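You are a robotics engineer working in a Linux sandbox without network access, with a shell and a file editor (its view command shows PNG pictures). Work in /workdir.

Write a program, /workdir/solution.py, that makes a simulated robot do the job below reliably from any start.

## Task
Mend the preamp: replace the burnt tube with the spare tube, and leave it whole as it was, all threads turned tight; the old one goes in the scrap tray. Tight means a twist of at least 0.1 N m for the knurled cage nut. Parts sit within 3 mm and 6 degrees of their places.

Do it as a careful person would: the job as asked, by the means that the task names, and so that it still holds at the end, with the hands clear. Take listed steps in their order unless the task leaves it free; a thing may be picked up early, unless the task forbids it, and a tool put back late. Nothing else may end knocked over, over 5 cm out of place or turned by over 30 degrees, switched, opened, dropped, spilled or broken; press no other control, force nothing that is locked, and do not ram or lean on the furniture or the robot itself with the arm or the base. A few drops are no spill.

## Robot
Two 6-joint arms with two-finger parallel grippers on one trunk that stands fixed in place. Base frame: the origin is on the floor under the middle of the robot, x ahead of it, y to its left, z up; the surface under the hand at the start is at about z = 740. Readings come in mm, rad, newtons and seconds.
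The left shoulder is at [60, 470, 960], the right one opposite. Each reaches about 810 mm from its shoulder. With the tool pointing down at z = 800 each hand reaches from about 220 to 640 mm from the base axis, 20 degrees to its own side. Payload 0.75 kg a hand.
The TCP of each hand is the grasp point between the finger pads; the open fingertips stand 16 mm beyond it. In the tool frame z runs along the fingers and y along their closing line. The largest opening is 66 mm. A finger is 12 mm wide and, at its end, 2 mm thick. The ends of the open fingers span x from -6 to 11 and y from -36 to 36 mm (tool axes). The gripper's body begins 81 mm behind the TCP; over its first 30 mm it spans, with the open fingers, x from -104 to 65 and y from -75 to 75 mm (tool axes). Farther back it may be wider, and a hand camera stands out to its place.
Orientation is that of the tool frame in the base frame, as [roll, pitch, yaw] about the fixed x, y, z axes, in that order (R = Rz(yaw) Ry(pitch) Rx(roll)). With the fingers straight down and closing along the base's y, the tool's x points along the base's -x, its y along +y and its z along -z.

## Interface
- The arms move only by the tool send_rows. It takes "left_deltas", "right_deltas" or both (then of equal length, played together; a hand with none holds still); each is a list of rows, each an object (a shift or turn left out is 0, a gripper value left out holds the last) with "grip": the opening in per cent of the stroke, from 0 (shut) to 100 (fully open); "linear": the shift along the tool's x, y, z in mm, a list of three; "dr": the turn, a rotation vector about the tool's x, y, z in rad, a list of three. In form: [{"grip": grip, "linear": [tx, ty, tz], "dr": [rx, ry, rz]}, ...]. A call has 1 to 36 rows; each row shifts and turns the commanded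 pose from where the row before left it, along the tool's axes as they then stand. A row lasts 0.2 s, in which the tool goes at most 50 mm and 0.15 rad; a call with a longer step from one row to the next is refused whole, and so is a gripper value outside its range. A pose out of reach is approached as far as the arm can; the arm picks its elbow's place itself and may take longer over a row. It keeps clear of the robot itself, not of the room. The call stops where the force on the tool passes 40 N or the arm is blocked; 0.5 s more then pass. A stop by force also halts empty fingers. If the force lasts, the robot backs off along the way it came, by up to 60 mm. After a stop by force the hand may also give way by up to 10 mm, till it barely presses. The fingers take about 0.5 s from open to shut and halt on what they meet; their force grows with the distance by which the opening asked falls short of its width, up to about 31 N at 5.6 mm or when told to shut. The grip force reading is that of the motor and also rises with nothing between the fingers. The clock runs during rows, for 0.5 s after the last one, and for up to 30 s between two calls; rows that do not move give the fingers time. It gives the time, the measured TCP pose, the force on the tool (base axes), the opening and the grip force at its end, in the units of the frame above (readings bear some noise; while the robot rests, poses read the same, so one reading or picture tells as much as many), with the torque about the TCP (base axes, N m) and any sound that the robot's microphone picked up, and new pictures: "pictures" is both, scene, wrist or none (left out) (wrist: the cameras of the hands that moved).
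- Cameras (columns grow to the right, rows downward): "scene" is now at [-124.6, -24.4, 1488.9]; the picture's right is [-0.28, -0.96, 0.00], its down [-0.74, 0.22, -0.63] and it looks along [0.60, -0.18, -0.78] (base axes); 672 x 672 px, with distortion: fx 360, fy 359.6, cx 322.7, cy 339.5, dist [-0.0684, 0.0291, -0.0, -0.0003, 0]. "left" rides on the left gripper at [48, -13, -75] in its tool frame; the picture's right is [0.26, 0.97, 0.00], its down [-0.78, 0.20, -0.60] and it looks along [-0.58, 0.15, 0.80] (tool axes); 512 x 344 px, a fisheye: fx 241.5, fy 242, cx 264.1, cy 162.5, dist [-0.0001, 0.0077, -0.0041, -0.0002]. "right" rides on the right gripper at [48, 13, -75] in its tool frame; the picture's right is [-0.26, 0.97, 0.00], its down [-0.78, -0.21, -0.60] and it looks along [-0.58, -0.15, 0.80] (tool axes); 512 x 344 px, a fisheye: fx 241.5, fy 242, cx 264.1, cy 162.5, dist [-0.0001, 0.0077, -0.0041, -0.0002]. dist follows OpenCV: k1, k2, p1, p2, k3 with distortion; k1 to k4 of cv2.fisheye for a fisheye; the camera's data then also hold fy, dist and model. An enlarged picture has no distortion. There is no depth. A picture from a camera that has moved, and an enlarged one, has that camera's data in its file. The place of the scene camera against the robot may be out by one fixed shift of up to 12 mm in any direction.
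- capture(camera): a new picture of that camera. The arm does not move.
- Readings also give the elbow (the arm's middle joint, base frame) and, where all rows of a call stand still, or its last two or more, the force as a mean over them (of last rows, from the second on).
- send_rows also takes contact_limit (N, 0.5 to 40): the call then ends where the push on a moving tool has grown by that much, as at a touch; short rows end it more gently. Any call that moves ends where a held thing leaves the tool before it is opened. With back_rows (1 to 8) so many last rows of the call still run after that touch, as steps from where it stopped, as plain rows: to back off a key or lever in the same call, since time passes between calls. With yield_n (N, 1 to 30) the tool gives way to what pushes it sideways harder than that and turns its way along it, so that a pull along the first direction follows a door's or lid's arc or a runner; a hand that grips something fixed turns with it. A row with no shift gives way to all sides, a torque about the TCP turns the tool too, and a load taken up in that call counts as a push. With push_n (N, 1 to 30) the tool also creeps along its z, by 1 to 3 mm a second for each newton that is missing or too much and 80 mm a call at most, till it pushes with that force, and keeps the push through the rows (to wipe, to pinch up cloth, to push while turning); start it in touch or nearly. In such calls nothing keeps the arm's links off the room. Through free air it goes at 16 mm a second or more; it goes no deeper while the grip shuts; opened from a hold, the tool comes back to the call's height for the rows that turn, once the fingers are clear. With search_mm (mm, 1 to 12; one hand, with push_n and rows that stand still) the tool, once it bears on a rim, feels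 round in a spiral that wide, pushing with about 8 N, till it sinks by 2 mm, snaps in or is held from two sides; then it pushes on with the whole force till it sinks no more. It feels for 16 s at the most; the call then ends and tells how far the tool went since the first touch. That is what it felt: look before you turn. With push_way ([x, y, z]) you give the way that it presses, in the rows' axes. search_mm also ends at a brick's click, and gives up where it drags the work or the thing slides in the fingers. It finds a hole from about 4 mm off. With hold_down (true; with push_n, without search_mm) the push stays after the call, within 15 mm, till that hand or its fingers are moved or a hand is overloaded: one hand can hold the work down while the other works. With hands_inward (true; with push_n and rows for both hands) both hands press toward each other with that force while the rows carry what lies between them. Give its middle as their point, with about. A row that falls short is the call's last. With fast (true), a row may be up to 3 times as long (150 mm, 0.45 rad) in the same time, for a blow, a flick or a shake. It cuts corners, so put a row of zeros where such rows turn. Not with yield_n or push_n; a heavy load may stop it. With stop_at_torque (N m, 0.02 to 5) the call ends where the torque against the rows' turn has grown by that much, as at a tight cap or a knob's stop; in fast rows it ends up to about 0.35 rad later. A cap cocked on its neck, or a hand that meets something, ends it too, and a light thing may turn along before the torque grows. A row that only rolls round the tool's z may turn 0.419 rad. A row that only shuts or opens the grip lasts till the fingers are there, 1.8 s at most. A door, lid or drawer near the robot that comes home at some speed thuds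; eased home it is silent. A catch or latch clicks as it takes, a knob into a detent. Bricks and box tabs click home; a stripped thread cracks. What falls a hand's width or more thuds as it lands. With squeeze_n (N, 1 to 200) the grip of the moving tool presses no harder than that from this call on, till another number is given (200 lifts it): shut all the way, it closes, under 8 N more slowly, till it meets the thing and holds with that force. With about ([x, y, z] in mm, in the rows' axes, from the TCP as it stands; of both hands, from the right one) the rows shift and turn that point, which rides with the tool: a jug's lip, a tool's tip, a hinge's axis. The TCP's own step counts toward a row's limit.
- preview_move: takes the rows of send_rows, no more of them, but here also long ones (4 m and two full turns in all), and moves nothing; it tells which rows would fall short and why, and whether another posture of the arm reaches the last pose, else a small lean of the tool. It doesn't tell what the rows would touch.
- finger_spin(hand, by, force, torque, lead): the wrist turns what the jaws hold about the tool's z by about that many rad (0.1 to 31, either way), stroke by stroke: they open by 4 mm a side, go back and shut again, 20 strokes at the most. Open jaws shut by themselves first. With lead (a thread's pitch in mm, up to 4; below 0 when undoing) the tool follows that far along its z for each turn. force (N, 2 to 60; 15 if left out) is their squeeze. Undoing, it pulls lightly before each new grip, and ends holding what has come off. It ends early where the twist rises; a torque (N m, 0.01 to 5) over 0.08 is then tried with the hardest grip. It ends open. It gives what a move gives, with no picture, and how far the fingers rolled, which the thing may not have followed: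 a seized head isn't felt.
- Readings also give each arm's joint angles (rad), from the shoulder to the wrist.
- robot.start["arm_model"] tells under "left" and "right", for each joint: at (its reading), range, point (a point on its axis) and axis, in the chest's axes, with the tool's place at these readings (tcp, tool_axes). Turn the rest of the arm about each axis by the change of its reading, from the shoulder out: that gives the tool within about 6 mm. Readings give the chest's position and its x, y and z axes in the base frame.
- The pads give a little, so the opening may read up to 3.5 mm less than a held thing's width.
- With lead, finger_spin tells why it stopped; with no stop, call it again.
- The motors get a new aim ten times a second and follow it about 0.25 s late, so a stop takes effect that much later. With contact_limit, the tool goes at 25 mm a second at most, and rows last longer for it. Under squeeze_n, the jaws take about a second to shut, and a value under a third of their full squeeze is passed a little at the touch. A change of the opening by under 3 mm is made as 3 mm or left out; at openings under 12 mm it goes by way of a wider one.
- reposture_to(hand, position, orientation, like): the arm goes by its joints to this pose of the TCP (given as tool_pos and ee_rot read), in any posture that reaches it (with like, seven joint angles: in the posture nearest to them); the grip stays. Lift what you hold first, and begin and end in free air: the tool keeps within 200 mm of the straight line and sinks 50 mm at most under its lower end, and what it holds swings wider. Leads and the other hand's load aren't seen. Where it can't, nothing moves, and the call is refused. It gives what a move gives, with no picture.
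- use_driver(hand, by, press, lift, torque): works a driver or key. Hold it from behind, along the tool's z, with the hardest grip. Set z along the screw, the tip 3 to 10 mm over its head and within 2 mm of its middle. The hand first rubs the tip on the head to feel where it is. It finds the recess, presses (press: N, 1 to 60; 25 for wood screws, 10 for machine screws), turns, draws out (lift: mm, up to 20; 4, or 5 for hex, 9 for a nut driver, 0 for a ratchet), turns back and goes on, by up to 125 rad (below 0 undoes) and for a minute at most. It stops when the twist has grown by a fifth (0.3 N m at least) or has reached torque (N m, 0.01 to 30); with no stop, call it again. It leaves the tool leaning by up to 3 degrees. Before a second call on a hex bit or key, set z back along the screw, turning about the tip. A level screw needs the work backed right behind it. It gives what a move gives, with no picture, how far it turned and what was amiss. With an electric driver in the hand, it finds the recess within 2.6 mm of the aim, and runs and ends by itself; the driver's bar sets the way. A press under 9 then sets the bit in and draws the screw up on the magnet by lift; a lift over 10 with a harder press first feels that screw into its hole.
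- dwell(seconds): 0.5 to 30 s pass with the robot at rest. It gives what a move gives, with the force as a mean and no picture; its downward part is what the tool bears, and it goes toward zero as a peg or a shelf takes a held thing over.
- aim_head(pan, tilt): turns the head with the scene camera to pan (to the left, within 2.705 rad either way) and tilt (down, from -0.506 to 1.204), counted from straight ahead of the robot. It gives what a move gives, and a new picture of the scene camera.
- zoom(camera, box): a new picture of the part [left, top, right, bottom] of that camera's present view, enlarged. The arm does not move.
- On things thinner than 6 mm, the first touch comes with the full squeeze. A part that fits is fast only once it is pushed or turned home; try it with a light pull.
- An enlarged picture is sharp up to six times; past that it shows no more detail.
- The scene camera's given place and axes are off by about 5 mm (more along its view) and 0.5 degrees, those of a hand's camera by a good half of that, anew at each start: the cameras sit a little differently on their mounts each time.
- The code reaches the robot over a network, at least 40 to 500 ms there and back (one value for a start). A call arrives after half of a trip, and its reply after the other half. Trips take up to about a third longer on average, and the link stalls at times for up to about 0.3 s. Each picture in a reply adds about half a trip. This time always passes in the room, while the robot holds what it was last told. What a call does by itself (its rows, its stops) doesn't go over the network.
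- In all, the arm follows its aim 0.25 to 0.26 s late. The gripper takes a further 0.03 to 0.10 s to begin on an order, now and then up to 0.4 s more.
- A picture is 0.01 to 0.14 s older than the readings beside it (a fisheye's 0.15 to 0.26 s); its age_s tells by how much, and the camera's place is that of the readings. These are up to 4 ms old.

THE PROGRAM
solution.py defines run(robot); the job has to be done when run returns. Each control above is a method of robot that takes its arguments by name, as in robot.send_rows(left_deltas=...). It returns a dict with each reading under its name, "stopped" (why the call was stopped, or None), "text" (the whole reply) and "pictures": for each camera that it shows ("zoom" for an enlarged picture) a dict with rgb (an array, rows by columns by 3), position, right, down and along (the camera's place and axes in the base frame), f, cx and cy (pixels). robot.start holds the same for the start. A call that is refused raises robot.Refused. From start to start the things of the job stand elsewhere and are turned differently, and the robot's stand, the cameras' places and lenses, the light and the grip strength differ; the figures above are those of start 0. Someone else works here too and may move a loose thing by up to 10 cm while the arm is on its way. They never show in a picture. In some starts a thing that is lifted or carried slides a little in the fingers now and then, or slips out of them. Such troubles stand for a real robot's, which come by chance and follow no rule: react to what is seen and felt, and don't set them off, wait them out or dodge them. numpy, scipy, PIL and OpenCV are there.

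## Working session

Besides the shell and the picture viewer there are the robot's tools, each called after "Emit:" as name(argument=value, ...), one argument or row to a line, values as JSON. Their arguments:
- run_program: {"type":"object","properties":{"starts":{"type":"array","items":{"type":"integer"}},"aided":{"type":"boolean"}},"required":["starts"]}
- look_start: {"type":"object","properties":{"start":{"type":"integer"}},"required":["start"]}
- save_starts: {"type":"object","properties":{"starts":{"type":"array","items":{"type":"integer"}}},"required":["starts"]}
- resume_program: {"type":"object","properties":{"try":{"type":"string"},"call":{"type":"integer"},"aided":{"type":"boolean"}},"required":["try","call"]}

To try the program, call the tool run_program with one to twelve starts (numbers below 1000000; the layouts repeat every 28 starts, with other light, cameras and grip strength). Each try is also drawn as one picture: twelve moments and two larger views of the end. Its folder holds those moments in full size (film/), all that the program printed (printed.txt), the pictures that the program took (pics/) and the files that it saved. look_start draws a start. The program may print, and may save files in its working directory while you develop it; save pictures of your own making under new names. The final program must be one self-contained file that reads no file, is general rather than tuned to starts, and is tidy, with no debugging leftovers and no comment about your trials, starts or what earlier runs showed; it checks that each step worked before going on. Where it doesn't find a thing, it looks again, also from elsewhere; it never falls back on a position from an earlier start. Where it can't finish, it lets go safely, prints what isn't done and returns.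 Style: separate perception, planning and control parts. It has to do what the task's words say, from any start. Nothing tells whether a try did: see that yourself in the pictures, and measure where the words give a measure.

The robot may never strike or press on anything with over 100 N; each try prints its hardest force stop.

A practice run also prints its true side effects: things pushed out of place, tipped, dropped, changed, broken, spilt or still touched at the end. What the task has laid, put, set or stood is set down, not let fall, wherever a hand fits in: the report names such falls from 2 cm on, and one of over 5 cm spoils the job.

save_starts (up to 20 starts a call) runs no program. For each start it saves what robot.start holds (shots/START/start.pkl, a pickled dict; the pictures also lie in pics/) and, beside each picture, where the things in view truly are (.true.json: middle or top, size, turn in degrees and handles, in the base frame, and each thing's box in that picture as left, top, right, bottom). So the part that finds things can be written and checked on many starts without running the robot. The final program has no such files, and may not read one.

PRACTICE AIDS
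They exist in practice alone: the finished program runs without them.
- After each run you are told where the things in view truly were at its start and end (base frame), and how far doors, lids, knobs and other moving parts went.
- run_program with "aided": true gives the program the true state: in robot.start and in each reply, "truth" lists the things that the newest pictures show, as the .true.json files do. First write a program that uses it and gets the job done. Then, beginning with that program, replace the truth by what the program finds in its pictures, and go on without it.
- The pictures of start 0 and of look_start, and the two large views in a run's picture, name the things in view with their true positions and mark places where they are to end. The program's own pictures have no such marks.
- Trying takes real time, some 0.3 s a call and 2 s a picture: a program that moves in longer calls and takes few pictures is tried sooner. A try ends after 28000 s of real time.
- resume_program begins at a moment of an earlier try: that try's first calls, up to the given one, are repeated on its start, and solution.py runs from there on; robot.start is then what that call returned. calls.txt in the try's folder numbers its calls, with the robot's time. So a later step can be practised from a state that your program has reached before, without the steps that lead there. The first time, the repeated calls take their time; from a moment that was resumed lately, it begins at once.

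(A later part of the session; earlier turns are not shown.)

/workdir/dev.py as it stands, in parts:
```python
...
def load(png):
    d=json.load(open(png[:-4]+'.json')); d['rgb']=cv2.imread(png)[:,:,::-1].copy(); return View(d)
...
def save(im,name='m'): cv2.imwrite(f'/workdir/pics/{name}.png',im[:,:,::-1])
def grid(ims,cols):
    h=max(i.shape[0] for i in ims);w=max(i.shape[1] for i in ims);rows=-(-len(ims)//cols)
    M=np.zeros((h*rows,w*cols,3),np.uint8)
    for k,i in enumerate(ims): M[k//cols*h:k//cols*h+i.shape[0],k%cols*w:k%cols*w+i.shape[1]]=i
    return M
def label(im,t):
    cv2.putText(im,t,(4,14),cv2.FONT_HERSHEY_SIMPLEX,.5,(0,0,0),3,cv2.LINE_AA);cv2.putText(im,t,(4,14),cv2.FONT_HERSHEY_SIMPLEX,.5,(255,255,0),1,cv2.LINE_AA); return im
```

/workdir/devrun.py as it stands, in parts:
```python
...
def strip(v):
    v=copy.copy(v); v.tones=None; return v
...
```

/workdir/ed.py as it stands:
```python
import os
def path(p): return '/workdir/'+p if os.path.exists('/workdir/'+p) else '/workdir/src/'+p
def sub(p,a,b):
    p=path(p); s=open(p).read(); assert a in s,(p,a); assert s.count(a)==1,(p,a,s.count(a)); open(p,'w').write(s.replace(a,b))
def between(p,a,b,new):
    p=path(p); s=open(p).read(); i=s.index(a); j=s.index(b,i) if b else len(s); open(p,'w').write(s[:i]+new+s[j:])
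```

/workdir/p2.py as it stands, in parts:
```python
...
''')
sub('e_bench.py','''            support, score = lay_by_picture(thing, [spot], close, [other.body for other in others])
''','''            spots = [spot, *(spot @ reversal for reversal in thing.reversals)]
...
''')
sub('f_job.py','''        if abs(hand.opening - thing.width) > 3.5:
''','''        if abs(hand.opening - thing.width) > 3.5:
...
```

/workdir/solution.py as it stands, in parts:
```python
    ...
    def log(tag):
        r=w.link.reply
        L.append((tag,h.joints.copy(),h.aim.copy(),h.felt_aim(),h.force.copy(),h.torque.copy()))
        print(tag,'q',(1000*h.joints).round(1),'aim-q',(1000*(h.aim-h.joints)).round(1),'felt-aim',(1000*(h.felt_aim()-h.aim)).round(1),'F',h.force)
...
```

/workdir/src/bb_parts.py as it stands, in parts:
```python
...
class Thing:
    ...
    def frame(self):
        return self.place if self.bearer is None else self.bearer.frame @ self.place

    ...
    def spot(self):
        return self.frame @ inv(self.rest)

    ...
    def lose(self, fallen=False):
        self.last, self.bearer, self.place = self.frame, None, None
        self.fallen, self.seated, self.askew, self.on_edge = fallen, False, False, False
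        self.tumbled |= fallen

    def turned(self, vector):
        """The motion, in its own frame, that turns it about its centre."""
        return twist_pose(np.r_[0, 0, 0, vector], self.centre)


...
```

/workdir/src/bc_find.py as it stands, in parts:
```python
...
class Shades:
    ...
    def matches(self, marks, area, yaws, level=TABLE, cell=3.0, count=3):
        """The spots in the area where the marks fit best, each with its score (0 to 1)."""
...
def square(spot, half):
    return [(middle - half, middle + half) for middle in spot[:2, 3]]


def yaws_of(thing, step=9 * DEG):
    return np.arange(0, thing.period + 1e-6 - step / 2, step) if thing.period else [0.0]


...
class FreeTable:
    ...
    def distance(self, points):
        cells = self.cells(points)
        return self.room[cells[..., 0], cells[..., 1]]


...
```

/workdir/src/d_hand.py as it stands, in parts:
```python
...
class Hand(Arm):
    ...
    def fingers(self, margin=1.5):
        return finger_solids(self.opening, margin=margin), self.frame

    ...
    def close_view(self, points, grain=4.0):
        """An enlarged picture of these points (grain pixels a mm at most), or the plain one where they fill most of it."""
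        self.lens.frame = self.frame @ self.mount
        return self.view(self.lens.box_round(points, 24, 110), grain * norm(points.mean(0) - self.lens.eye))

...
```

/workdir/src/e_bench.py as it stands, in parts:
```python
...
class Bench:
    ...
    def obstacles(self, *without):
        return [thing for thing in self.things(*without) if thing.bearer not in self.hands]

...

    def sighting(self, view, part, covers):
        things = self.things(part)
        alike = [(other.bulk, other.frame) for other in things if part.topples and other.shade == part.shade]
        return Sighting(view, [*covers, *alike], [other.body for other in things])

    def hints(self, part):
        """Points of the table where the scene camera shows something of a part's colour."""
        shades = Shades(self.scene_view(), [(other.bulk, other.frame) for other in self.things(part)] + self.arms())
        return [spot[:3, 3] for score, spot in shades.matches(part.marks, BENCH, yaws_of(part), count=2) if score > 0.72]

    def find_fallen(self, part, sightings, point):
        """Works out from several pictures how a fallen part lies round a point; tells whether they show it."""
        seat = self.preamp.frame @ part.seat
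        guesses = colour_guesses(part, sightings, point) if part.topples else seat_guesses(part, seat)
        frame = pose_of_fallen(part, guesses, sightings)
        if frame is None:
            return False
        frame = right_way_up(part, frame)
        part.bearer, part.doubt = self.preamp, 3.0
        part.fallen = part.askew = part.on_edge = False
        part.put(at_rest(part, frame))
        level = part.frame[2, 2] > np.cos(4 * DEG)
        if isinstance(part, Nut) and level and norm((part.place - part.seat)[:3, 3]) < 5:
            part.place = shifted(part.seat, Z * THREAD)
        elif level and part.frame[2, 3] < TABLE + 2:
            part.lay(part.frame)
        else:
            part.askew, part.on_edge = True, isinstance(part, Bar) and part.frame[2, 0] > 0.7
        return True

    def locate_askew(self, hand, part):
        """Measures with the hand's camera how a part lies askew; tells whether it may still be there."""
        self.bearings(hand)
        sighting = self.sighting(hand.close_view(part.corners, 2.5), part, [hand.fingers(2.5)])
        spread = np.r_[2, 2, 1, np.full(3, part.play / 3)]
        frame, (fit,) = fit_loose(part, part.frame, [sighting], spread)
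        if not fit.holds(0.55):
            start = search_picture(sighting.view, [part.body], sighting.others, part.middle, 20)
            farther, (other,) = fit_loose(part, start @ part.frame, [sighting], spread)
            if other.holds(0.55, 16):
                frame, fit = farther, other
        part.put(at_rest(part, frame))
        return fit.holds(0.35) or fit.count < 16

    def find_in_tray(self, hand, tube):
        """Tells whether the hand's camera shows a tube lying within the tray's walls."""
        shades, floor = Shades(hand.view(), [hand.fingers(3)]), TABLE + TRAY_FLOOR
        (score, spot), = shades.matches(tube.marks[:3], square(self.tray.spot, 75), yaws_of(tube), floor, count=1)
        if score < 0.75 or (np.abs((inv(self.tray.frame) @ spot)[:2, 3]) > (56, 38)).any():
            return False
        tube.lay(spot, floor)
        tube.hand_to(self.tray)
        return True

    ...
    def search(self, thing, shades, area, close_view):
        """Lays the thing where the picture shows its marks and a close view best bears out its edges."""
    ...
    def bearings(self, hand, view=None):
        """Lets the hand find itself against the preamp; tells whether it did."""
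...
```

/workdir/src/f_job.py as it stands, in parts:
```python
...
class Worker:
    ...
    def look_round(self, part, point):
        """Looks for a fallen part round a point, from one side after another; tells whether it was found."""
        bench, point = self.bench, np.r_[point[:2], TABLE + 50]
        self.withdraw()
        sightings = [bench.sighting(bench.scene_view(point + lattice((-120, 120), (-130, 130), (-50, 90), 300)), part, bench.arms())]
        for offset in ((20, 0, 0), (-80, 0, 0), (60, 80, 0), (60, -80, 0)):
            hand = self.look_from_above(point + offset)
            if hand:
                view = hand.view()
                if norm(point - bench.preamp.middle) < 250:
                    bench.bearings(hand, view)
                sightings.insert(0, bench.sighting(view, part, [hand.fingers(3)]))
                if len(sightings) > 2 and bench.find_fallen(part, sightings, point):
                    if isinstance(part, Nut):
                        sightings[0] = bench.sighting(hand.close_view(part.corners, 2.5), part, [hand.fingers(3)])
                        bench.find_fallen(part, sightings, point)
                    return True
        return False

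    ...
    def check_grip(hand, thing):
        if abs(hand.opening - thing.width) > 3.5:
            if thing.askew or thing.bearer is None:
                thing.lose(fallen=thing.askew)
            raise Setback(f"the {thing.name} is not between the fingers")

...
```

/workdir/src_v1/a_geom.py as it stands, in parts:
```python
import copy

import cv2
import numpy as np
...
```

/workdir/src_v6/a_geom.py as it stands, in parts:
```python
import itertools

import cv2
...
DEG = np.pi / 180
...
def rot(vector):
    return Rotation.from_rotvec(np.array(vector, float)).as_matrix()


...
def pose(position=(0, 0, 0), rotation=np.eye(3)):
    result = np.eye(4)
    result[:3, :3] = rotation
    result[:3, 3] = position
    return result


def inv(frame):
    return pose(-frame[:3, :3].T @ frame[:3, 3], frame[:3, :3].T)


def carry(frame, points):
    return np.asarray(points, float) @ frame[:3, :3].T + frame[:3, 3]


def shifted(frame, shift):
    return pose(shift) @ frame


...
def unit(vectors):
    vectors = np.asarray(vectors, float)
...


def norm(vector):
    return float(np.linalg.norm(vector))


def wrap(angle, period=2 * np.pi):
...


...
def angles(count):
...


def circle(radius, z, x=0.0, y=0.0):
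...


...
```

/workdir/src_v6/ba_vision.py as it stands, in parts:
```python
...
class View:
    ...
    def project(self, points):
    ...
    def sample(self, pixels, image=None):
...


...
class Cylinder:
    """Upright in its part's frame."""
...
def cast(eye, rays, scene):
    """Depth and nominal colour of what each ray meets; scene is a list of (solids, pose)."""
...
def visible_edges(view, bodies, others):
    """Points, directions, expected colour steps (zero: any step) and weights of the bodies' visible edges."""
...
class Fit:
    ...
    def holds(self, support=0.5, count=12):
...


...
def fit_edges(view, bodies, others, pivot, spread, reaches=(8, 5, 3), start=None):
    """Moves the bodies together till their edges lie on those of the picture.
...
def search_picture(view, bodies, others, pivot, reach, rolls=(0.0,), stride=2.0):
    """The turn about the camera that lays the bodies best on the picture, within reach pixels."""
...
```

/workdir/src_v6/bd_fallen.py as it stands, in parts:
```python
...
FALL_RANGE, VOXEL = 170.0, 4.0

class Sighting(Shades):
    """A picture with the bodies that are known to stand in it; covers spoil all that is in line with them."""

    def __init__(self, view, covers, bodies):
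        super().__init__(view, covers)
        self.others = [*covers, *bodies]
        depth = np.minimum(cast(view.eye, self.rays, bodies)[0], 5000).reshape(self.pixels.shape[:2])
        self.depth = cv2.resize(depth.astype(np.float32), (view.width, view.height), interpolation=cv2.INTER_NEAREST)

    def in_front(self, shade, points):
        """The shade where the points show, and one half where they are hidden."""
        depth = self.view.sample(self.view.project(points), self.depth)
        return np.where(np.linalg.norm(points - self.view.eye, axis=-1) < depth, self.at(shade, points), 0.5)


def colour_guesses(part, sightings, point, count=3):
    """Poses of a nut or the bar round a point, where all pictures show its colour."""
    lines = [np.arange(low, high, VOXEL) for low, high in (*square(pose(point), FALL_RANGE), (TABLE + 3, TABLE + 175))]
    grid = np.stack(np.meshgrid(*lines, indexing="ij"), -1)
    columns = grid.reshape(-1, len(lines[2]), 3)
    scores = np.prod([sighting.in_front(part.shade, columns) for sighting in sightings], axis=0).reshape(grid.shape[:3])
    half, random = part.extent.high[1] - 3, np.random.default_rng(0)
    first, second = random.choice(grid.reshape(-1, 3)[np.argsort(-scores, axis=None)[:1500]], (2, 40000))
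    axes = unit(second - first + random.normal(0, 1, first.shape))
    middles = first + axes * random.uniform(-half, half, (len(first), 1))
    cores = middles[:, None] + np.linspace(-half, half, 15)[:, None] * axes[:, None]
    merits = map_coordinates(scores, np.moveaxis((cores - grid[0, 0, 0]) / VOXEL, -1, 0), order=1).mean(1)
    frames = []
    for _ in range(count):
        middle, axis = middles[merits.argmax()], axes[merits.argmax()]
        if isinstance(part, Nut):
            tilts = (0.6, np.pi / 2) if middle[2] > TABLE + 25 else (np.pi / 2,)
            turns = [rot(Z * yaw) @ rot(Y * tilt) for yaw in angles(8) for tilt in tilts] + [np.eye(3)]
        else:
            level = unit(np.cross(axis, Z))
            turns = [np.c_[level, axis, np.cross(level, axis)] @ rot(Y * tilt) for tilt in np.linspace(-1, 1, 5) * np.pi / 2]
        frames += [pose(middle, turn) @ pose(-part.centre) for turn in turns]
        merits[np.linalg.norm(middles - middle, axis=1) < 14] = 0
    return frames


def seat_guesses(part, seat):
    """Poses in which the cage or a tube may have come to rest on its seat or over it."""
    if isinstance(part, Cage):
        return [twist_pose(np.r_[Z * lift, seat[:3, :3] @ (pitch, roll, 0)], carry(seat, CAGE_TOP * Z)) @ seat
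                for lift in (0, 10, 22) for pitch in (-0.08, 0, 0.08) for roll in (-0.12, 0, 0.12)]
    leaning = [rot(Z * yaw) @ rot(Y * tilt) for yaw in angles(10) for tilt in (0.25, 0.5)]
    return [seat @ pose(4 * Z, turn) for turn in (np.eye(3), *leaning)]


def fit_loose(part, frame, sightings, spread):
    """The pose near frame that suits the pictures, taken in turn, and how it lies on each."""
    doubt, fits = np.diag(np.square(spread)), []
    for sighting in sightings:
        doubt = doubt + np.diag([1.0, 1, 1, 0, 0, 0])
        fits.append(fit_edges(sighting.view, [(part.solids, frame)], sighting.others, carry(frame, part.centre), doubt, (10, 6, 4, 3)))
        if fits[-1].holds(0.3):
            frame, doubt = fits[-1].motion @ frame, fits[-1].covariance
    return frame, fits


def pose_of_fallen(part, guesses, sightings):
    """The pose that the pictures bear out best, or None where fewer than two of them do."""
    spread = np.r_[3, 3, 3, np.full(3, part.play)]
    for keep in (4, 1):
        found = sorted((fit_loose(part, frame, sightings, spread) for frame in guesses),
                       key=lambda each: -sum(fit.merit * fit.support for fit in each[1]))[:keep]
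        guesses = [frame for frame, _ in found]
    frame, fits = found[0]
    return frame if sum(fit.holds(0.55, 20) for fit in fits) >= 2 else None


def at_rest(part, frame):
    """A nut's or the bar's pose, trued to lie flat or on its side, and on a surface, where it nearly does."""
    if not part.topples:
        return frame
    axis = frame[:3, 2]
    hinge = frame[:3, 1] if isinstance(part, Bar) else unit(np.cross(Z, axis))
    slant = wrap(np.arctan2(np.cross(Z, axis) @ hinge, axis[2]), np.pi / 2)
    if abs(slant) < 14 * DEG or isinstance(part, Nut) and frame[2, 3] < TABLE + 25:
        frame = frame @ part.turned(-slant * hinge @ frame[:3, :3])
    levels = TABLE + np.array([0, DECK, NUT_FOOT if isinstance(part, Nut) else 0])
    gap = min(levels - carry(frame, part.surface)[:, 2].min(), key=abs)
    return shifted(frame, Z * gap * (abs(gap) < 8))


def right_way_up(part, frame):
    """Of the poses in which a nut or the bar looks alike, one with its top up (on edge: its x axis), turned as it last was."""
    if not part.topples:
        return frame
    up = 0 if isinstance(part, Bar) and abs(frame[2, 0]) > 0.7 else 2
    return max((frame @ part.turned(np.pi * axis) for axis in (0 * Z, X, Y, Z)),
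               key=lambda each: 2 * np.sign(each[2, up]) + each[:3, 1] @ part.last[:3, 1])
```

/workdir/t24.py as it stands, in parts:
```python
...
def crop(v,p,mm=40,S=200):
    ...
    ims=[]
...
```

View /workdir/pics/m.png

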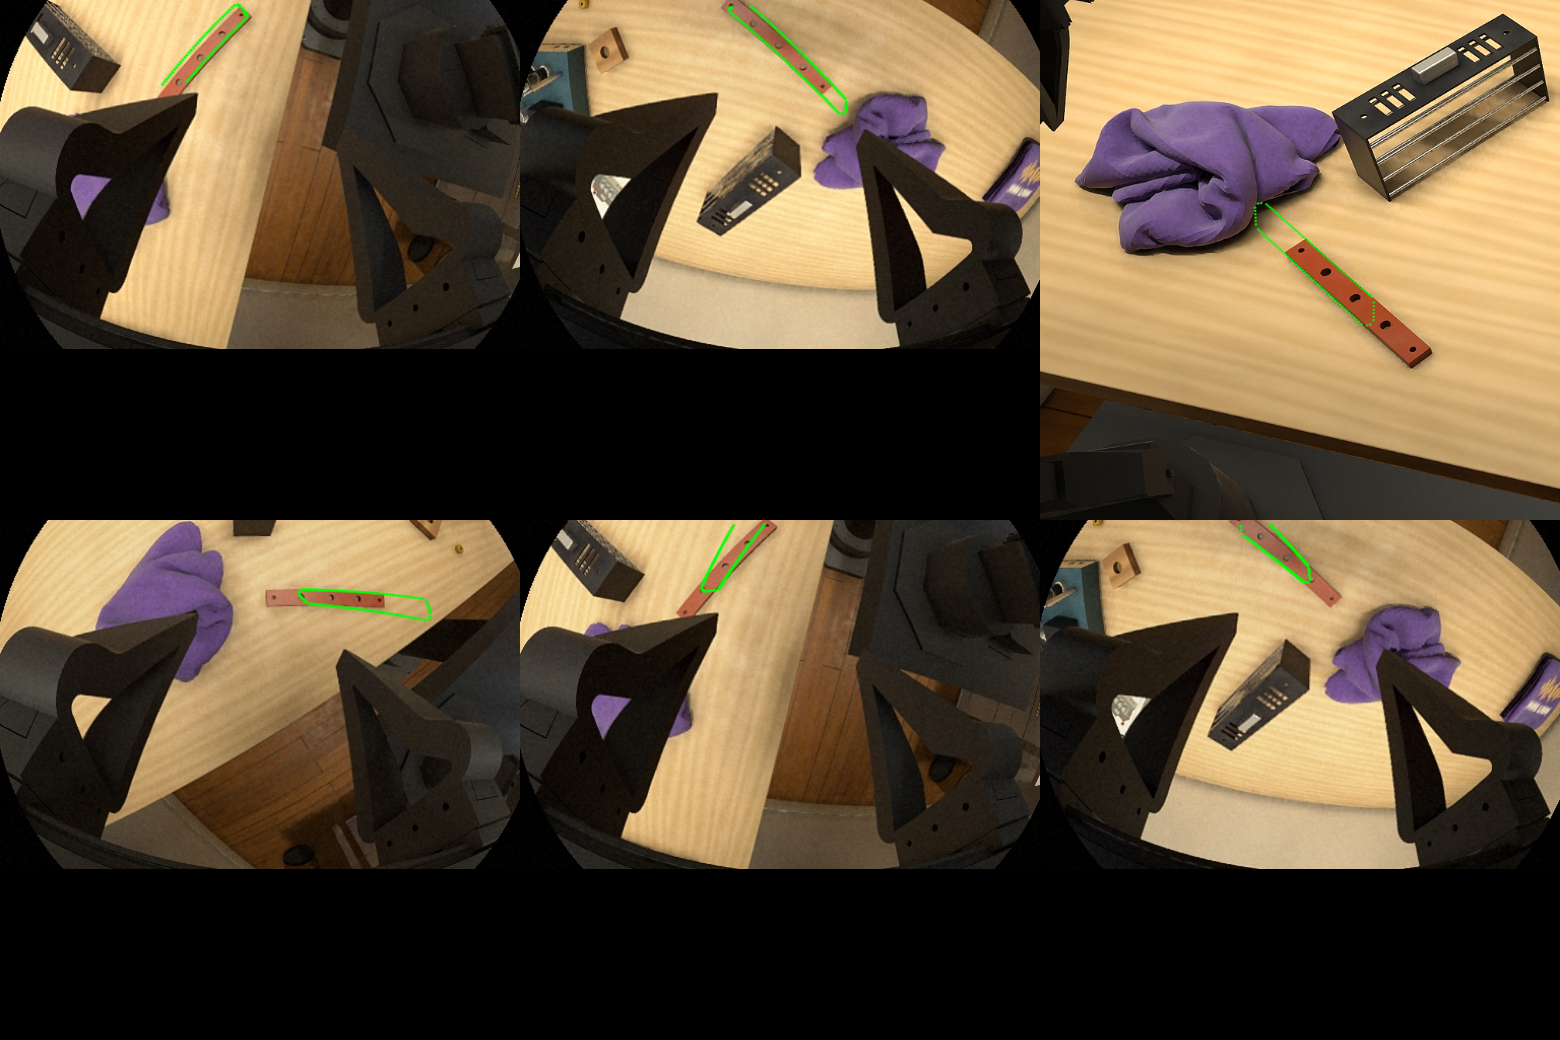

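```bash
cd /workdir; cat t32.py; cat > fallset.py <<'E'
# all recorded falls: yields (tag, bench, part, sightings, point, truth centre, tilt)
from dev import *
import re, t24
def tones(v): v.tones=cv2.GaussianBlur(np.sqrt(v.rgb.astype(np.float32)/255),(0,0),0.7); return v
EXTRA={('86',169):([310,-73,746],180),('86',170):([310,-73,746],180),('87',153):([561,-157,746],180),('87',154):([561,-157,746],180)}
for n in (758,762,766,778): EXTRA['87',n]=([319,-40,746],180)
for n in (156,160,165): EXTRA['92',n]=([470,-131,746],0)
for n in (448,471,475,498,521,544,567,590): EXTRA['86',n]=([372,515,744],0)
EXTRA['68',202]=([505,237,796],0)
def keys():
    out=[]
    for f in sorted(glob.glob('/workdir/runs/038_*/drop_*.pkl')): out.append(('038',re.search(r'start(\d+)',f).group(1),f.split('drop_')[1][:-4]))
    for f in sorted(glob.glob('/workdir/runs/04[4-9]_*/fallen*.pkl')+glob.glob('/workdir/runs/0[5-9]*/fallen*.pkl')): out.append((f.split('/')[-2][:3],re.search(r'start(\d+)',f).group(1),int(f[-8:-4].lstrip('n'))))
    return out
def case(run,s,n):
    if run=='038':
        w,part,views,t=t24.sample(s,n); b=w.bench
        part.last=b.preamp.frame@part.seat; part.bearer=part.place=None
        S=[b.sighting(v,part,c) for k,v,c in views[1:]][::-1]
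        return b,part,S,part.last[:3,3],t['at'],t['tilt']
    d=f'/workdir/runs/{run}_start{s}'
    cls,g,V,f=pickle.load(open(f'{d}/fallen{n:03}.pkl','rb'))
    l=[l for l in open(d+'/log.txt') if re.match(rf'\s*#{n} t\d+ find_fallen',l)][0]
    cks=sorted(int(c.split('ck_')[1][:-4]) for c in glob.glob(d+'/ck_*.pkl')); c=max(k for k in cks if k<n)
    _,w,off=pickle.load(open(f'{d}/ck_{c:03}.pkl','rb')); b=w.bench
    name=re.search(r'find_fallen (.*) (True|False) askew',l).group(1)
    part=[t for t in b.movable if t.name==name and (name!='tube' or t is w.burnt)]
    if not part: return None
    part=part[0]
    if 'true [' in l: at=np.array(eval(l.split('true ')[-1].strip()[:-1])); tilt=float(re.search(r'tilt [\d.]+/(\d+)',l).group(1))
    elif (s,n) in EXTRA: at,tilt=EXTRA[s,n]
    else: return None
    at=np.array(at,float)+off
    if part.known: part.last=part.frame
    part.bearer=part.place=None
    S=[]
    for v,o in V:
        nc=6 if v.eye[2]>1400 else 1
        S.append(b.sighting(tones(v),part,o[:nc]))
    return b,part,S,at+[15,-10,0],at,tilt
E
cat > t47.py <<'E'
from fallset import *
from multiprocessing import Pool
import time
def one(k):
    c=case(*k)
    if c is None: return None
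    b,part,S,point,at,tilt=c
    if len(sys.argv)>1 and type(part).__name__ not in sys.argv[1]: return None
    t0=time.time(); ok=b.find_fallen(part,S,point); dt=time.time()-t0
    tag=f'{k[0]}:{k[1]}:{k[2]} {type(part).__name__} v{len(S)} z{at[2]:.0f} tilt {tilt:.0f}'
    if not ok: return 'NONE',tag,dt
    e=part.middle-at; ax=part.frame[2,2]; tl=np.degrees(np.arccos(min(1,abs(ax)))); tt=min(tilt,180-tilt)
    good=norm(e)<(6 if isinstance(part,Nut) else 7) and abs(tl-tt)<14
    return ('ok' if good else 'BAD'),tag+f' -> e {e.round(0)} tilt {tl:.0f}',dt
if __name__=='__main__':
    R=[r for r in Pool(2).map(one,keys()) if r]
    for r in R:
        if r[0]!='ok': print(*r[:2])
    print({k:sum(r[0]==k for r in R) for k in ('ok','BAD','NONE')},'time',np.mean([r[2] for r in R]).round(1),np.max([r[2] for r in R]).round(1))
E
time python t47.py
```

```text
from t24 import *
import time
from multiprocessing import Pool
Nut.play=0.25; Bar.play=0.12; Cage.play=0.06; Tube.play=0.15
def one(a):
    s,tag=a; w,part,views,t=sample(s,tag); b=w.bench; P=b.preamp.frame
    loc=carry(inv(P),t['at'])
    if isinstance(part,Tube) and loc[2]<30: return None
    t0=time.time()
    things=b.things(part); same=[(o.bulk,o.frame) for o in things if o.shade==part.shade and isinstance(part,(Nut,Bar))]
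    S=[Sighting(v,[*cov,*same],[o.body for o in things]) for k,v,cov in views[1:]]
    seat=P@part.seat
    g=colour_guesses(part,S,seat[:3,3]) if isinstance(part,(Nut,Bar)) else seat_guesses(part,seat)
    t1=time.time()
    f,fits=pose_of_fallen(part,g,S)
    c=carry(f,part.centre); tilt=np.degrees(np.arccos(min(1,abs(f[2,2]))))
    txt=f"{s}:{tag} true {loc.round()} tilt {t['tilt']} | err {(c-t['at']).round(1)} tilt {tilt:.0f} guess {(carry(g[0],part.centre)-t['at']).round()} "+' '.join(f'{x.support:.2f}/{x.count}' for x in fits)+f' {t1-t0:.0f}+{time.time()-t1:.0f}s'
    mm=35 if isinstance(part,Nut) else 70 if isinstance(part,Tube) else 130
    ims=[]
    for x in S:
        v=copy.copy(x.view); v.rgb=overlay(v,[(part.solids,f)],x.others,1); ims.append(label(crop(v,t['at'],mm,160),f'{s}:{tag}'))
    return txt,ims+[ims[0]*0]*(5-len(ims))
if __name__=='__main__':
    A=[a.split(':') for a in sys.argv[1:]] or [(f.split('start')[1][:2],f.split('drop_')[1][:-4]) for f in sorted(glob.glob('runs/038_*/drop_*.pkl'),key=lambda f:f.split('drop_')[1][:3]+f)]
    R=[r for r in Pool(os.cpu_count()).map(one,A,1) if r]
    for t,_ in R: print(t)
    save(grid([i for _,ims in R for i in ims],10))
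BAD 038:56:nut0 Nut v5 z881 tilt 180 -> e [-1.  1.  3.] tilt 18
BAD 038:56:nut1 Nut v5 z886 tilt 0 -> e [  21. -154.   -2.] tilt 18
BAD 038:58:nut0 Nut v5 z881 tilt 180 -> e [-1.  0.  3.] tilt 17
BAD 038:58:nut1 Nut v5 z885 tilt 90 -> e [  -0. -146.   -2.] tilt 17
NONE 038:58:tube Tube v5 z754 tilt 93
BAD 038:59:nut1 Nut v5 z885 tilt 90 -> e [  -6. -150.   -0.] tilt 90
BAD 038:60:nut0 Nut v5 z881 tilt 180 -> e [2. 1. 3.] tilt 18
BAD 038:60:nut1 Nut v5 z881 tilt 180 -> e [  10. -120.    2.] tilt 16
NONE 038:62:nut0 Nut v5 z885 tilt 90
NONE 038:62:tube Tube v5 z754 tilt 93
BAD 038:65:nut0 Nut v5 z746 tilt 180 -> e [ 1.  1. 10.] tilt 0
BAD 038:66:nut0 Nut v5 z881 tilt 180 -> e [-0.  1.  3.] tilt 17
BAD 038:66:nut1 Nut v5 z796 tilt 0 -> e [ -26. -123.   87.] tilt 15
NONE 038:66:tube Tube v5 z754 tilt 93
BAD 038:67:nut0 Nut v5 z881 tilt 180 -> e [2. 2. 4.] tilt 31
NONE 044:68:202 Nut v3 z796 tilt 0
BAD 044:68:206 Nut v4 z796 tilt 0 -> e [ 1. -0.  3.] tilt 19
BAD 044:84:134 Nut v3 z881 tilt 180 -> e [4. 1. 5.] tilt 43
BAD 044:84:135 Nut v3 z881 tilt 180 -> e [ 177.    0. -107.] tilt 90
BAD 044:84:717 Nut v3 z750 tilt 90 -> e [ 3. -1. -4.] tilt 0
BAD 044:86:133 Nut v3 z885 tilt 90 -> e [3. 2. 1.] tilt 67
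BAD 044:86:169 Nut v3 z746 tilt 180 -> e [-1. -5.  4.] tilt 90
BAD 044:86:319 Nut v3 z746 tilt 180 -> e [ 1. -3.  4.] tilt 90
BAD 044:86:448 Bar v3 z744 tilt 0 -> e [-1. 22. 46.] tilt 63
BAD 044:86:471 Bar v3 z744 tilt 0 -> e [-0. 29. 56.] tilt 68
BAD 044:86:475 Bar v4 z744 tilt 0 -> e [-5.  8. 32.] tilt 53
BAD 044:86:498 Bar v3 z744 tilt 0 -> e [-1. 26. 53.] tilt 67
BAD 044:86:521 Bar v3 z744 tilt 0 -> e [-2. 19. 45.] tilt 63
NONE 044:86:544 Bar v3 z744 tilt 0
BAD 044:86:567 Bar v3 z744 tilt 0 -> e [-1. 26. 53.] tilt 65
NONE 044:86:590 Bar v3 z744 tilt 0
BAD 044:87:1050 Nut v3 z750 tilt 90 -> e [ 1. -0. -4.] tilt 0
NONE 044:87:1051 Nut v3 z750 tilt 90
BAD 044:87:117 Nut v3 z885 tilt 90 -> e [ 1. -1.  1.] tilt 73
BAD 044:87:153 Nut v3 z746 tilt 180 -> e [-6. -1.  0.] tilt 0
BAD 044:87:613 Nut v3 z746 tilt 180 -> e [-3.  1.  4.] tilt 90
NONE 044:87:758 Nut v3 z746 tilt 180
NONE 044:87:762 Nut v4 z746 tilt 180
NONE 044:87:766 Nut v5 z746 tilt 180
NONE 044:87:778 Nut v3 z746 tilt 180
NONE 044:87:782 Nut v4 z746 tilt 180
NONE 044:92:156 Nut v3 z746 tilt 0
NONE 044:92:160 Nut v4 z746 tilt 0
NONE 044:92:165 Nut v5 z746 tilt 0
BAD 044:92:264 Nut v3 z885 tilt 90 -> e [1. 1. 1.] tilt 67
{'ok': 53, 'BAD': 29, 'NONE': 16} time 3.3 9.1
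real	2m59.114s
user	5m48.502s
sys	0m2.923s
```

```bash
cd /workdir; cat > t48.py <<'E'
from fallset import *
ims=[]
for a in sys.argv[1:]:
    r,s,n=a.split(':'); b,part,S,point,at,tilt=case(r,s,int(n) if n.isdigit() else n)
    row=[label(t24.crop(x.view,at,28,150),f'{s}:{n} {tilt:.0f}' if i==0 else '') for i,x in enumerate(S[:5])]
    ims+=row+[row[0]*0]*(5-len(row))
save(grid(ims,10))
E
python t48.py 044:87:1051 044:84:718 044:87:154 044:87:614 044:87:783 044:92:178 044:86:170 044:84:135 038:56:nut0 038:62:nut0 044:87:766 044:92:165
```

```text
(no output)
```

View /workdir/pics/m.png

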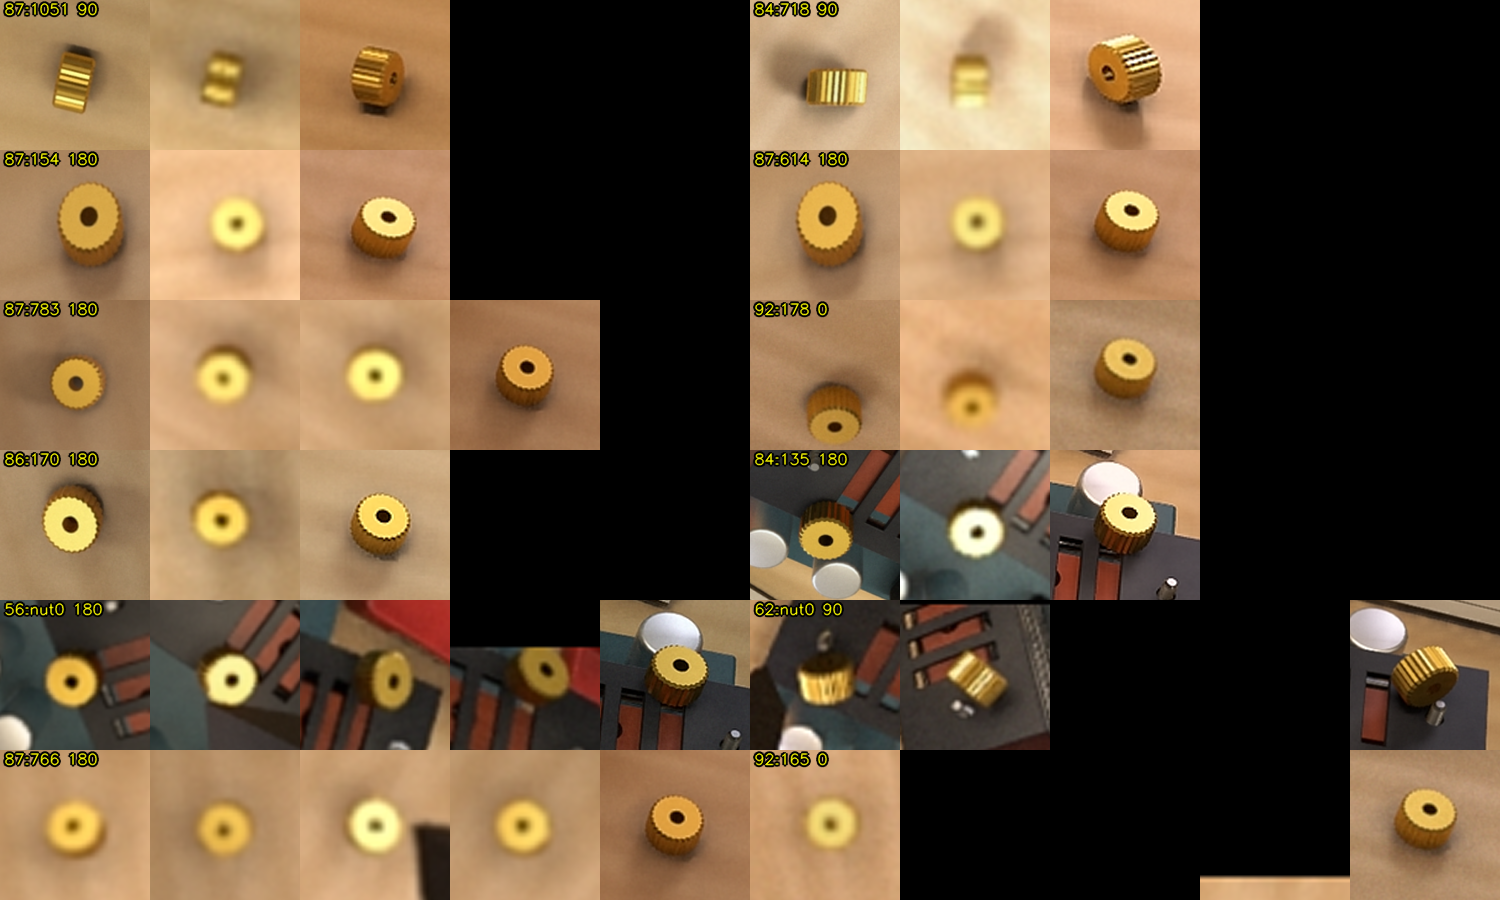

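```bash
cd /workdir; cp -r src src_v7; cat > p3.py <<'E'
from ed import *
between('bd_fallen.py','class Sighting','    def in_front','''class Sighting(Shades):
    """A picture of a part among the bodies that are known; covers spoil all that is in line with them.

    slack (mm) is how far the picture may be out. A nut or the bar is painted over evenly, gleams and all.
    """

    def __init__(self, view, part, covers, bodies, slack):
        super().__init__(copy.copy(view), covers)
        self.others, self.slack = [*covers, *bodies], slack
        depth = np.minimum(cast(view.eye, self.rays, bodies)[0], 5000).reshape(self.pixels.shape[:2])
        self.depth = cv2.resize(depth.astype(np.float32), (view.width, view.height), interpolation=cv2.INTER_NEAREST)
        if part.topples:
            paint = self.maps[part.shade][..., None] * (part.bulk[0].colour - view.tones)
            self.view.tones = (view.tones + paint).astype(np.float32)

''')
between('bd_fallen.py','def colour_guesses','def seat_guesses','''def colour_cores(part, sightings, point, count=3):
    """Middles and long axes that a nut or the bar may have round a point, where all pictures show its colour."""
    lines = [np.arange(low, high, VOXEL) for low, high in (*square(pose(point), FALL_RANGE), (TABLE + 3, TABLE + 175))]
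    grid = np.stack(np.meshgrid(*lines, indexing="ij"), -1)
    columns = grid.reshape(-1, len(lines[2]), 3)
    scores = np.prod([sighting.in_front(part.shade, columns) for sighting in sightings], axis=0).reshape(grid.shape[:3])
    half, random = part.extent.high[1] - 3, np.random.default_rng(0)
    first, second = random.choice(grid.reshape(-1, 3)[np.argsort(-scores, axis=None)[:1500]], (2, 40000))
    axes = unit(second - first + random.normal(0, 1, first.shape))
    middles = first + axes * random.uniform(-half, half, (len(first), 1))
    cores = middles[:, None] + np.linspace(-half, half, 15)[:, None] * axes[:, None]
    merits = map_coordinates(scores, np.moveaxis((cores - grid[0, 0, 0]) / VOXEL, -1, 0), order=1).mean(1)
    for _ in range(count):
        if merits.max() > 0.6 * 0.5 ** len(sightings):
            yield middles[merits.argmax()], axes[merits.argmax()]
        merits[np.linalg.norm(middles - middles[merits.argmax()], axis=1) < 14] = 0


def colour_guesses(part, sightings, point):
    """Poses of a nut or the bar round a point: where all pictures show its colour, or the last shows it on the table."""
    (_, spot), = sightings[-1].matches(part.marks, square(pose(point), FALL_RANGE), yaws_of(part, 4 * DEG), count=1)
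    frames = []
    for middle, axis in ((carry(spot, 7 * Z), spot[:3, 1]), *colour_cores(part, sightings, point)):
        if isinstance(part, Nut):
            tilts = (0.6, np.pi / 2) if middle[2] > TABLE + 25 else (np.pi / 2,)
            turns = [rot(Z * yaw) @ rot(Y * tilt) for yaw in angles(8) for tilt in tilts] + [np.eye(3)]
        else:
            level = unit(np.cross(axis, Z))
            turns = [np.c_[level, axis, np.cross(level, axis)] @ rot(Y * tilt) for tilt in np.linspace(-1, 1, 5) * np.pi / 2]
        frames += [pose(middle, turn) @ pose(-part.centre) for turn in turns]
    return frames


''')
between('bd_fallen.py','def fit_loose','def right_way_up','''def fit_loose(part, frame, sightings, spread):
    """The pose near frame that suits the pictures, taken in turn, and how it lies on each."""
    doubt, fits = np.diag(np.square(spread)), []
    for sighting in sightings:
        view, bodies, middle = sighting.view, [(part.solids, frame)], carry(frame, part.centre)
        doubt = doubt + np.diag([sighting.slack ** 2] * 3 + [0] * 3)
        reach = 2 * np.sqrt(np.trace(doubt[:3, :3]) / 3) * view.focal[0] / norm(middle - view.eye)
        start = search_picture(view, bodies, sighting.others, middle, reach, stride=max(1.5, reach / 7))
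        fits.append(fit_edges(view, bodies, sighting.others, middle, doubt, (6, 4, 3), start=start))
        if fits[-1].holds(0.3):
            frame, doubt = fits[-1].motion @ frame, fits[-1].covariance
    return frame, fits


def pose_of_fallen(part, guesses, sightings, things):
    """The pose at rest that the pictures bear out best, or None where fewer than two of them do."""
    def merit(fits):
        return sum(fit.merit * fit.support for fit in fits)

    spread = np.r_[2, 2, 2, np.full(3, part.play)]
    rough = sorted((fit_loose(part, frame, sightings, spread) for frame in guesses), key=lambda each: -merit(each[1]))
    found = []
    for frame, _ in rough[:6]:
        frame = at_rest(part, fit_loose(part, frame, sightings, spread)[0], things, sightings[-1].view.eye)
        found.append((frame, [fit_loose(part, frame, [sighting], spread * [1, 1, 1, 0.01, 0.01, 0.01])[1][0]
                              for sighting in sightings]))
    frame, fits = max(found, key=lambda each: merit(each[1]))
    return frame if sum(fit.holds(0.55, 20) for fit in fits) >= 2 else None


def at_rest(part, frame, things, eye):
    """A nut's or the bar's pose, trued to lie flat or on its side on a surface where it nearly does or has nothing to lean on.

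    It is moved along the line of sight from eye.
    """
    if not part.topples:
        return frame
    points = carry(frame, part.surface)
    alone = all(solid.distance(carry(inv(thing.frame), points)).min() > 10 for thing in things for solid in thing.bulk)
    axis = frame[:3, 2]
    hinge = frame[:3, 1] if isinstance(part, Bar) else unit(np.cross(Z, axis))
    slant = wrap(np.arctan2(np.cross(Z, axis) @ hinge, axis[2]), np.pi / 2)
    if alone or abs(slant) < 14 * DEG or isinstance(part, Nut) and frame[2, 3] < TABLE + 25:
        frame = frame @ part.turned(-slant * hinge @ frame[:3, :3])
    if alone:
        frame = frame @ part.turned(-np.arcsin(hinge[2]) * unit(np.cross(hinge, Z)) @ frame[:3, :3])
    levels = TABLE + np.array([0] if alone else [0, DECK, NUT_FOOT if isinstance(part, Nut) else 0])
    gap, sight = min(levels - carry(frame, part.surface)[:, 2].min(), key=abs), frame[:3, 3] - eye
    return shifted(frame, sight / sight[2] * gap * (alone or abs(gap) < 8))


''')
sub('a_geom.py','import itertools\n','import copy\nimport itertools\n')
between('e_bench.py','    def sighting','    def hints','''    def sighting(self, view, part, covers, slack=1.5):
        things = self.things(part)
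        alike = [(other.bulk, other.frame) for other in things if part.topples and other.shade == part.shade]
        return Sighting(view, part, [*covers, *alike], [other.body for other in things], slack)

''')
sub('e_bench.py','''        frame = pose_of_fallen(part, guesses, sightings)
        if frame is None:
            return False
        frame = right_way_up(part, frame)
''','''        frame = pose_of_fallen(part, guesses, sightings, self.obstacles(part))
        if frame is None:
            return False
''')
sub('e_bench.py','''        part.put(at_rest(part, frame))
        level =''','''        part.put(right_way_up(part, frame))
        level =''')
between('e_bench.py','        sighting = self.sighting(hand.close_view','    def find_in_tray','''        sighting = self.sighting(hand.close_view(part.corners, 2.5), part, [hand.fingers(2.5)])
        for spread in (1.5, 5):
            frame, (fit,) = fit_loose(part, part.frame, [sighting], np.r_[spread, spread, 1, np.full(3, part.play / 3)])
            if fit.holds(0.55, 16) or spread < 2 and fit.holds(0.35):
                part.put(at_rest(part, frame, self.obstacles(part), sighting.view.eye))
                return True
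        return fit.count < 16

''')
sub('f_job.py','''                if norm(point - bench.preamp.middle) < 250:
                    bench.bearings(hand, view)
                sightings.insert(0, bench.sighting(view, part, [hand.fingers(3)]))
''','''                slack = 1.5 if norm(point - bench.preamp.middle) < 250 and bench.bearings(hand, view) else 5.0
                sightings.insert(0, bench.sighting(view, part, [hand.fingers(3)], slack))
''')
sub('f_job.py','bench.sighting(hand.close_view(part.corners, 2.5), part, [hand.fingers(3)])','bench.sighting(hand.close_view(part.corners, 2.5), part, [hand.fingers(3)], slack)')
sub('f_job.py','''            if thing.askew or thing.bearer is None:
                thing.lose(fallen=thing.askew)
''','''            if thing.askew or thing.bearer is None:
                thing.lose(fallen=thing.askew or bool(thing.topples))
''')
sub('fallset.py','S.append(b.sighting(tones(v),part,o[:nc]))','S.append(b.sighting(tones(v),part,o[:nc],5.0 if nc==1 and norm(at-b.preamp.middle)>200 else 1.5))')
sub('fallset.py','''        part.last=b.preamp.frame@part.seat; part.bearer=part.place=None
''','''        part.last=b.preamp.frame@part.seat; part.bearer=part.place=None
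        if n=='nut1':
            o=b.nuts[0]; o.bearer=None; o.place=pose(t24.sample(s,'nut0')[3]['at']-6*Z); o.bulk=[Cylinder(0,0,12,(-5,17),GOLD)]
''')
E
python p3.py; time python t47.py
```

```text
BAD 038:57:nut0 Nut v5 z886 tilt 0 -> e [ 5. -0. -5.] tilt 0
BAD 038:57:nut1 Nut v5 z886 tilt 0 -> e [ 0. -0.  0.] tilt 68
BAD 038:58:nut0 Nut v5 z881 tilt 180 -> e [-5. -0.  5.] tilt 70
NONE 038:58:tube Tube v5 z754 tilt 93
BAD 038:60:nut1 Nut v5 z881 tilt 180 -> e [-3. -0.  5.] tilt 65
NONE 038:62:tube Tube v5 z754 tilt 93
NONE 038:64:nut0 Nut v5 z750 tilt 90
NONE 038:64:nut1 Nut v5 z886 tilt 33
NONE 038:65:nut0 Nut v5 z746 tilt 180
BAD 038:66:nut0 Nut v5 z881 tilt 180 -> e [-5.  1.  5.] tilt 68
NONE 038:66:nut1 Nut v5 z796 tilt 0
NONE 038:66:tube Tube v5 z754 tilt 93
BAD 038:67:nut0 Nut v5 z881 tilt 180 -> e [-3.  1.  5.] tilt 72
NONE 044:68:202 Nut v3 z796 tilt 0
NONE 044:68:206 Nut v4 z796 tilt 0
NONE 044:69:968 Nut v3 z750 tilt 90
NONE 044:69:969 Nut v3 z750 tilt 90
BAD 044:84:134 Nut v3 z881 tilt 180 -> e [-3.  1.  5.] tilt 57
BAD 044:86:133 Nut v3 z885 tilt 90 -> e [1. 1. 1.] tilt 69
BAD 044:87:1050 Nut v3 z750 tilt 90 -> e [-5. -6. -0.] tilt 90
NONE 044:87:1051 Nut v3 z750 tilt 90
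BAD 044:87:153 Nut v3 z746 tilt 180 -> e [-5. -2.  4.] tilt 90
BAD 044:87:613 Nut v3 z746 tilt 180 -> e [-3.  1.  4.] tilt 90
NONE 044:87:758 Nut v3 z746 tilt 180
BAD 044:87:782 Nut v4 z746 tilt 180 -> e [-2. -2.  4.] tilt 90
BAD 044:91:111 Nut v3 z881 tilt 180 -> e [-2.  0.  2.] tilt 16
BAD 044:91:112 Nut v3 z881 tilt 180 -> e [-2. -0.  2.] tilt 15
NONE 044:92:156 Nut v3 z746 tilt 0
NONE 044:92:160 Nut v4 z746 tilt 0
BAD 044:92:178 Nut v3 z746 tilt 0 -> e [0. 1. 4.] tilt 90
BAD 044:92:264 Nut v3 z885 tilt 90 -> e [-1. -0.  1.] tilt 66
{'ok': 67, 'BAD': 16, 'NONE': 15} time 5.1 14.2
real	4m29.017s
user	8m32.622s
sys	0m2.957s
```

```bash
cd /workdir; cat > t49.py <<'E'
from fallset import *
import dev
ims=[]
for a in sys.argv[1:]:
    r,s,n=a.split(':'); b,part,S,point,at,tilt=case(r,s,int(n) if n.isdigit() else n); things=b.obstacles(part)
    g=colour_guesses(part,S,point); spread=np.r_[2,2,2,np.full(3,part.play)]
    merit=lambda fits: sum(f.merit*f.support for f in fits)
    rough=sorted((fit_loose(part,f,S,spread) for f in g),key=lambda e:-merit(e[1]))
    print(a,tilt,len(g)); found=[]
    for frame,_ in rough[:5]+[(pose(at-6*Z),0)]:
        frame=at_rest(part,fit_loose(part,frame,S,spread)[0],things,S[-1].view.eye)
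        R=[fit_loose(part,frame,[x],spread*[1,1,1,.01,.01,.01]) for x in S]; fits=[r[1][0] for r in R]; found.append((merit(fits),R))
        print('   ',(carry(frame,part.centre)-at).round(),round(np.degrees(np.arccos(min(1,abs(frame[2,2]))))),f'{merit(fits):.2f}',*[f'{f.support:.2f}/{f.count}' for f in fits])
    R=max(found[:5],key=lambda e:e[0])[1]; row=[]
    for x,(f,_) in zip(S,R):
        v=copy.copy(x.view); v.rgb=(255*v.tones**2).astype(np.uint8); im=t24.crop(v,at,25,150)
        u0=v.project(at); h=25*v.focal[0]/norm(at-v.eye)
        for u in v.project(visible_edges(v,[(part.solids,f)],x.others)[0]): cv2.circle(im,tuple(((u-u0+h)*75/h).round().astype(int)),1,(0,255,0),-1)
        row.append(im)
    ims+=row+[row[0]*0]*(5-len(row))
save(grid(ims,10))
E
python t49.py 044:92:178 044:91:112 044:87:1051 044:69:969 038:58:nut0 038:65:nut0
```

```text
044:92:178 0.0 44
    [0. 1. 4.] 90 3.92 0.60/39 0.93/30 0.40/28
    [-0.  1.  4.] 90 3.89 0.60/39 0.93/30 0.39/28
    [0. 1. 4.] 90 3.78 0.56/39 0.93/30 0.40/28
    [-1.  1.  4.] 90 3.89 0.53/39 0.87/30 0.60/28
    [0. 1. 4.] 90 3.90 0.60/39 0.93/30 0.39/28
    [2. 1. 0.] 0 2.88 0.51/59 0.55/51 0.57/47
044:91:112 180.0 60
    [-2. -0.  2.] 15 4.03 0.00/0 0.95/51 0.58/50
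    [ 0. -0.  0.] 0 3.62 0.00/0 0.92/45 0.55/51
    [-2.  1.  2.] 16 3.58 0.00/0 0.88/54 0.55/53
    [-2.  0.  2.] 15 3.69 0.00/0 0.91/54 0.54/53
    [-2.  0.  2.] 15 4.02 0.00/0 0.94/55 0.58/54
    [ 0. -0.  0.] 0 3.49 0.00/0 0.91/44 0.53/51
044:87:1051 90.0 44
    [19. 17. -0.] 90 0.88 0.00/41 0.53/38 0.09/47
    [-5. -7. -0.] 90 1.88 0.48/44 0.52/36 0.34/47
    [-5. -7. -0.] 90 1.35 0.28/42 0.51/38 0.32/47
    [ 2.  3. -0.] 90 1.58 0.48/33 0.44/38 0.36/27
    [ 1. -0. -0.] 90 1.68 0.38/42 0.46/36 0.47/28
    [ 6.  4. -4.] 0 0.95 0.21/63 0.41/58 0.27/47
044:69:969 90.0 44
    [-6. -3. -0.] 90 1.52 0.25/66 0.46/39 0.45/49
    [-6. -1. -0.] 90 1.34 0.22/67 0.46/37 0.41/48
    [-6. -1. -0.] 90 1.49 0.24/66 0.47/37 0.44/49
    [10. 10. -0.] 90 0.73 0.27/46 0.24/38 0.35/27
    [-6. -2. -0.] 90 1.53 0.26/67 0.44/37 0.47/49
    [-16.  -7.  -4.] 0 0.72 0.13/64 0.26/58 0.37/47
038:58:nut0 180 60
    [-5.  1.  5.] 61 4.63 0.87/27 0.76/13 0.00/0 0.54/26 0.45/33
    [-5. -0.  5.] 70 5.45 0.95/26 0.38/11 0.00/0 0.71/25 0.71/34
    [-2. -0.  3.] 19 4.18 0.59/50 0.68/20 0.00/0 0.40/50 0.64/54
    [-6. -0.  5.] 65 5.23 0.95/28 0.78/15 0.00/0 0.40/37 0.57/37
    [-6. -1.  5.] 57 4.20 0.95/26 0.37/13 0.00/0 0.56/27 0.48/35
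    [-2. -0.  3.] 18 4.00 0.58/49 0.64/20 0.00/0 0.46/49 0.61/53
038:65:nut0 180 44
    [4. 0. 4.] 90 1.51 0.61/14 0.50/28 0.00/0 0.00/0 0.00/0
    [1. 1. 4.] 90 1.23 0.65/14 0.34/24 0.00/0 0.00/0 0.00/0
    [-3. -0. 14.] 0 1.62 0.43/28 0.59/50 0.00/0 0.00/0 0.00/0
    [-3. -0. 16.] 90 1.88 0.62/12 0.63/29 0.00/0 0.00/0 0.00/0
    [ 4. -0.  4.] 90 0.81 0.43/13 0.38/30 0.00/0 0.00/0 0.00/0
    [-1. -0.  0.] 0 1.39 0.44/29 0.51/53 0.00/0 0.00/0 0.00/0
```

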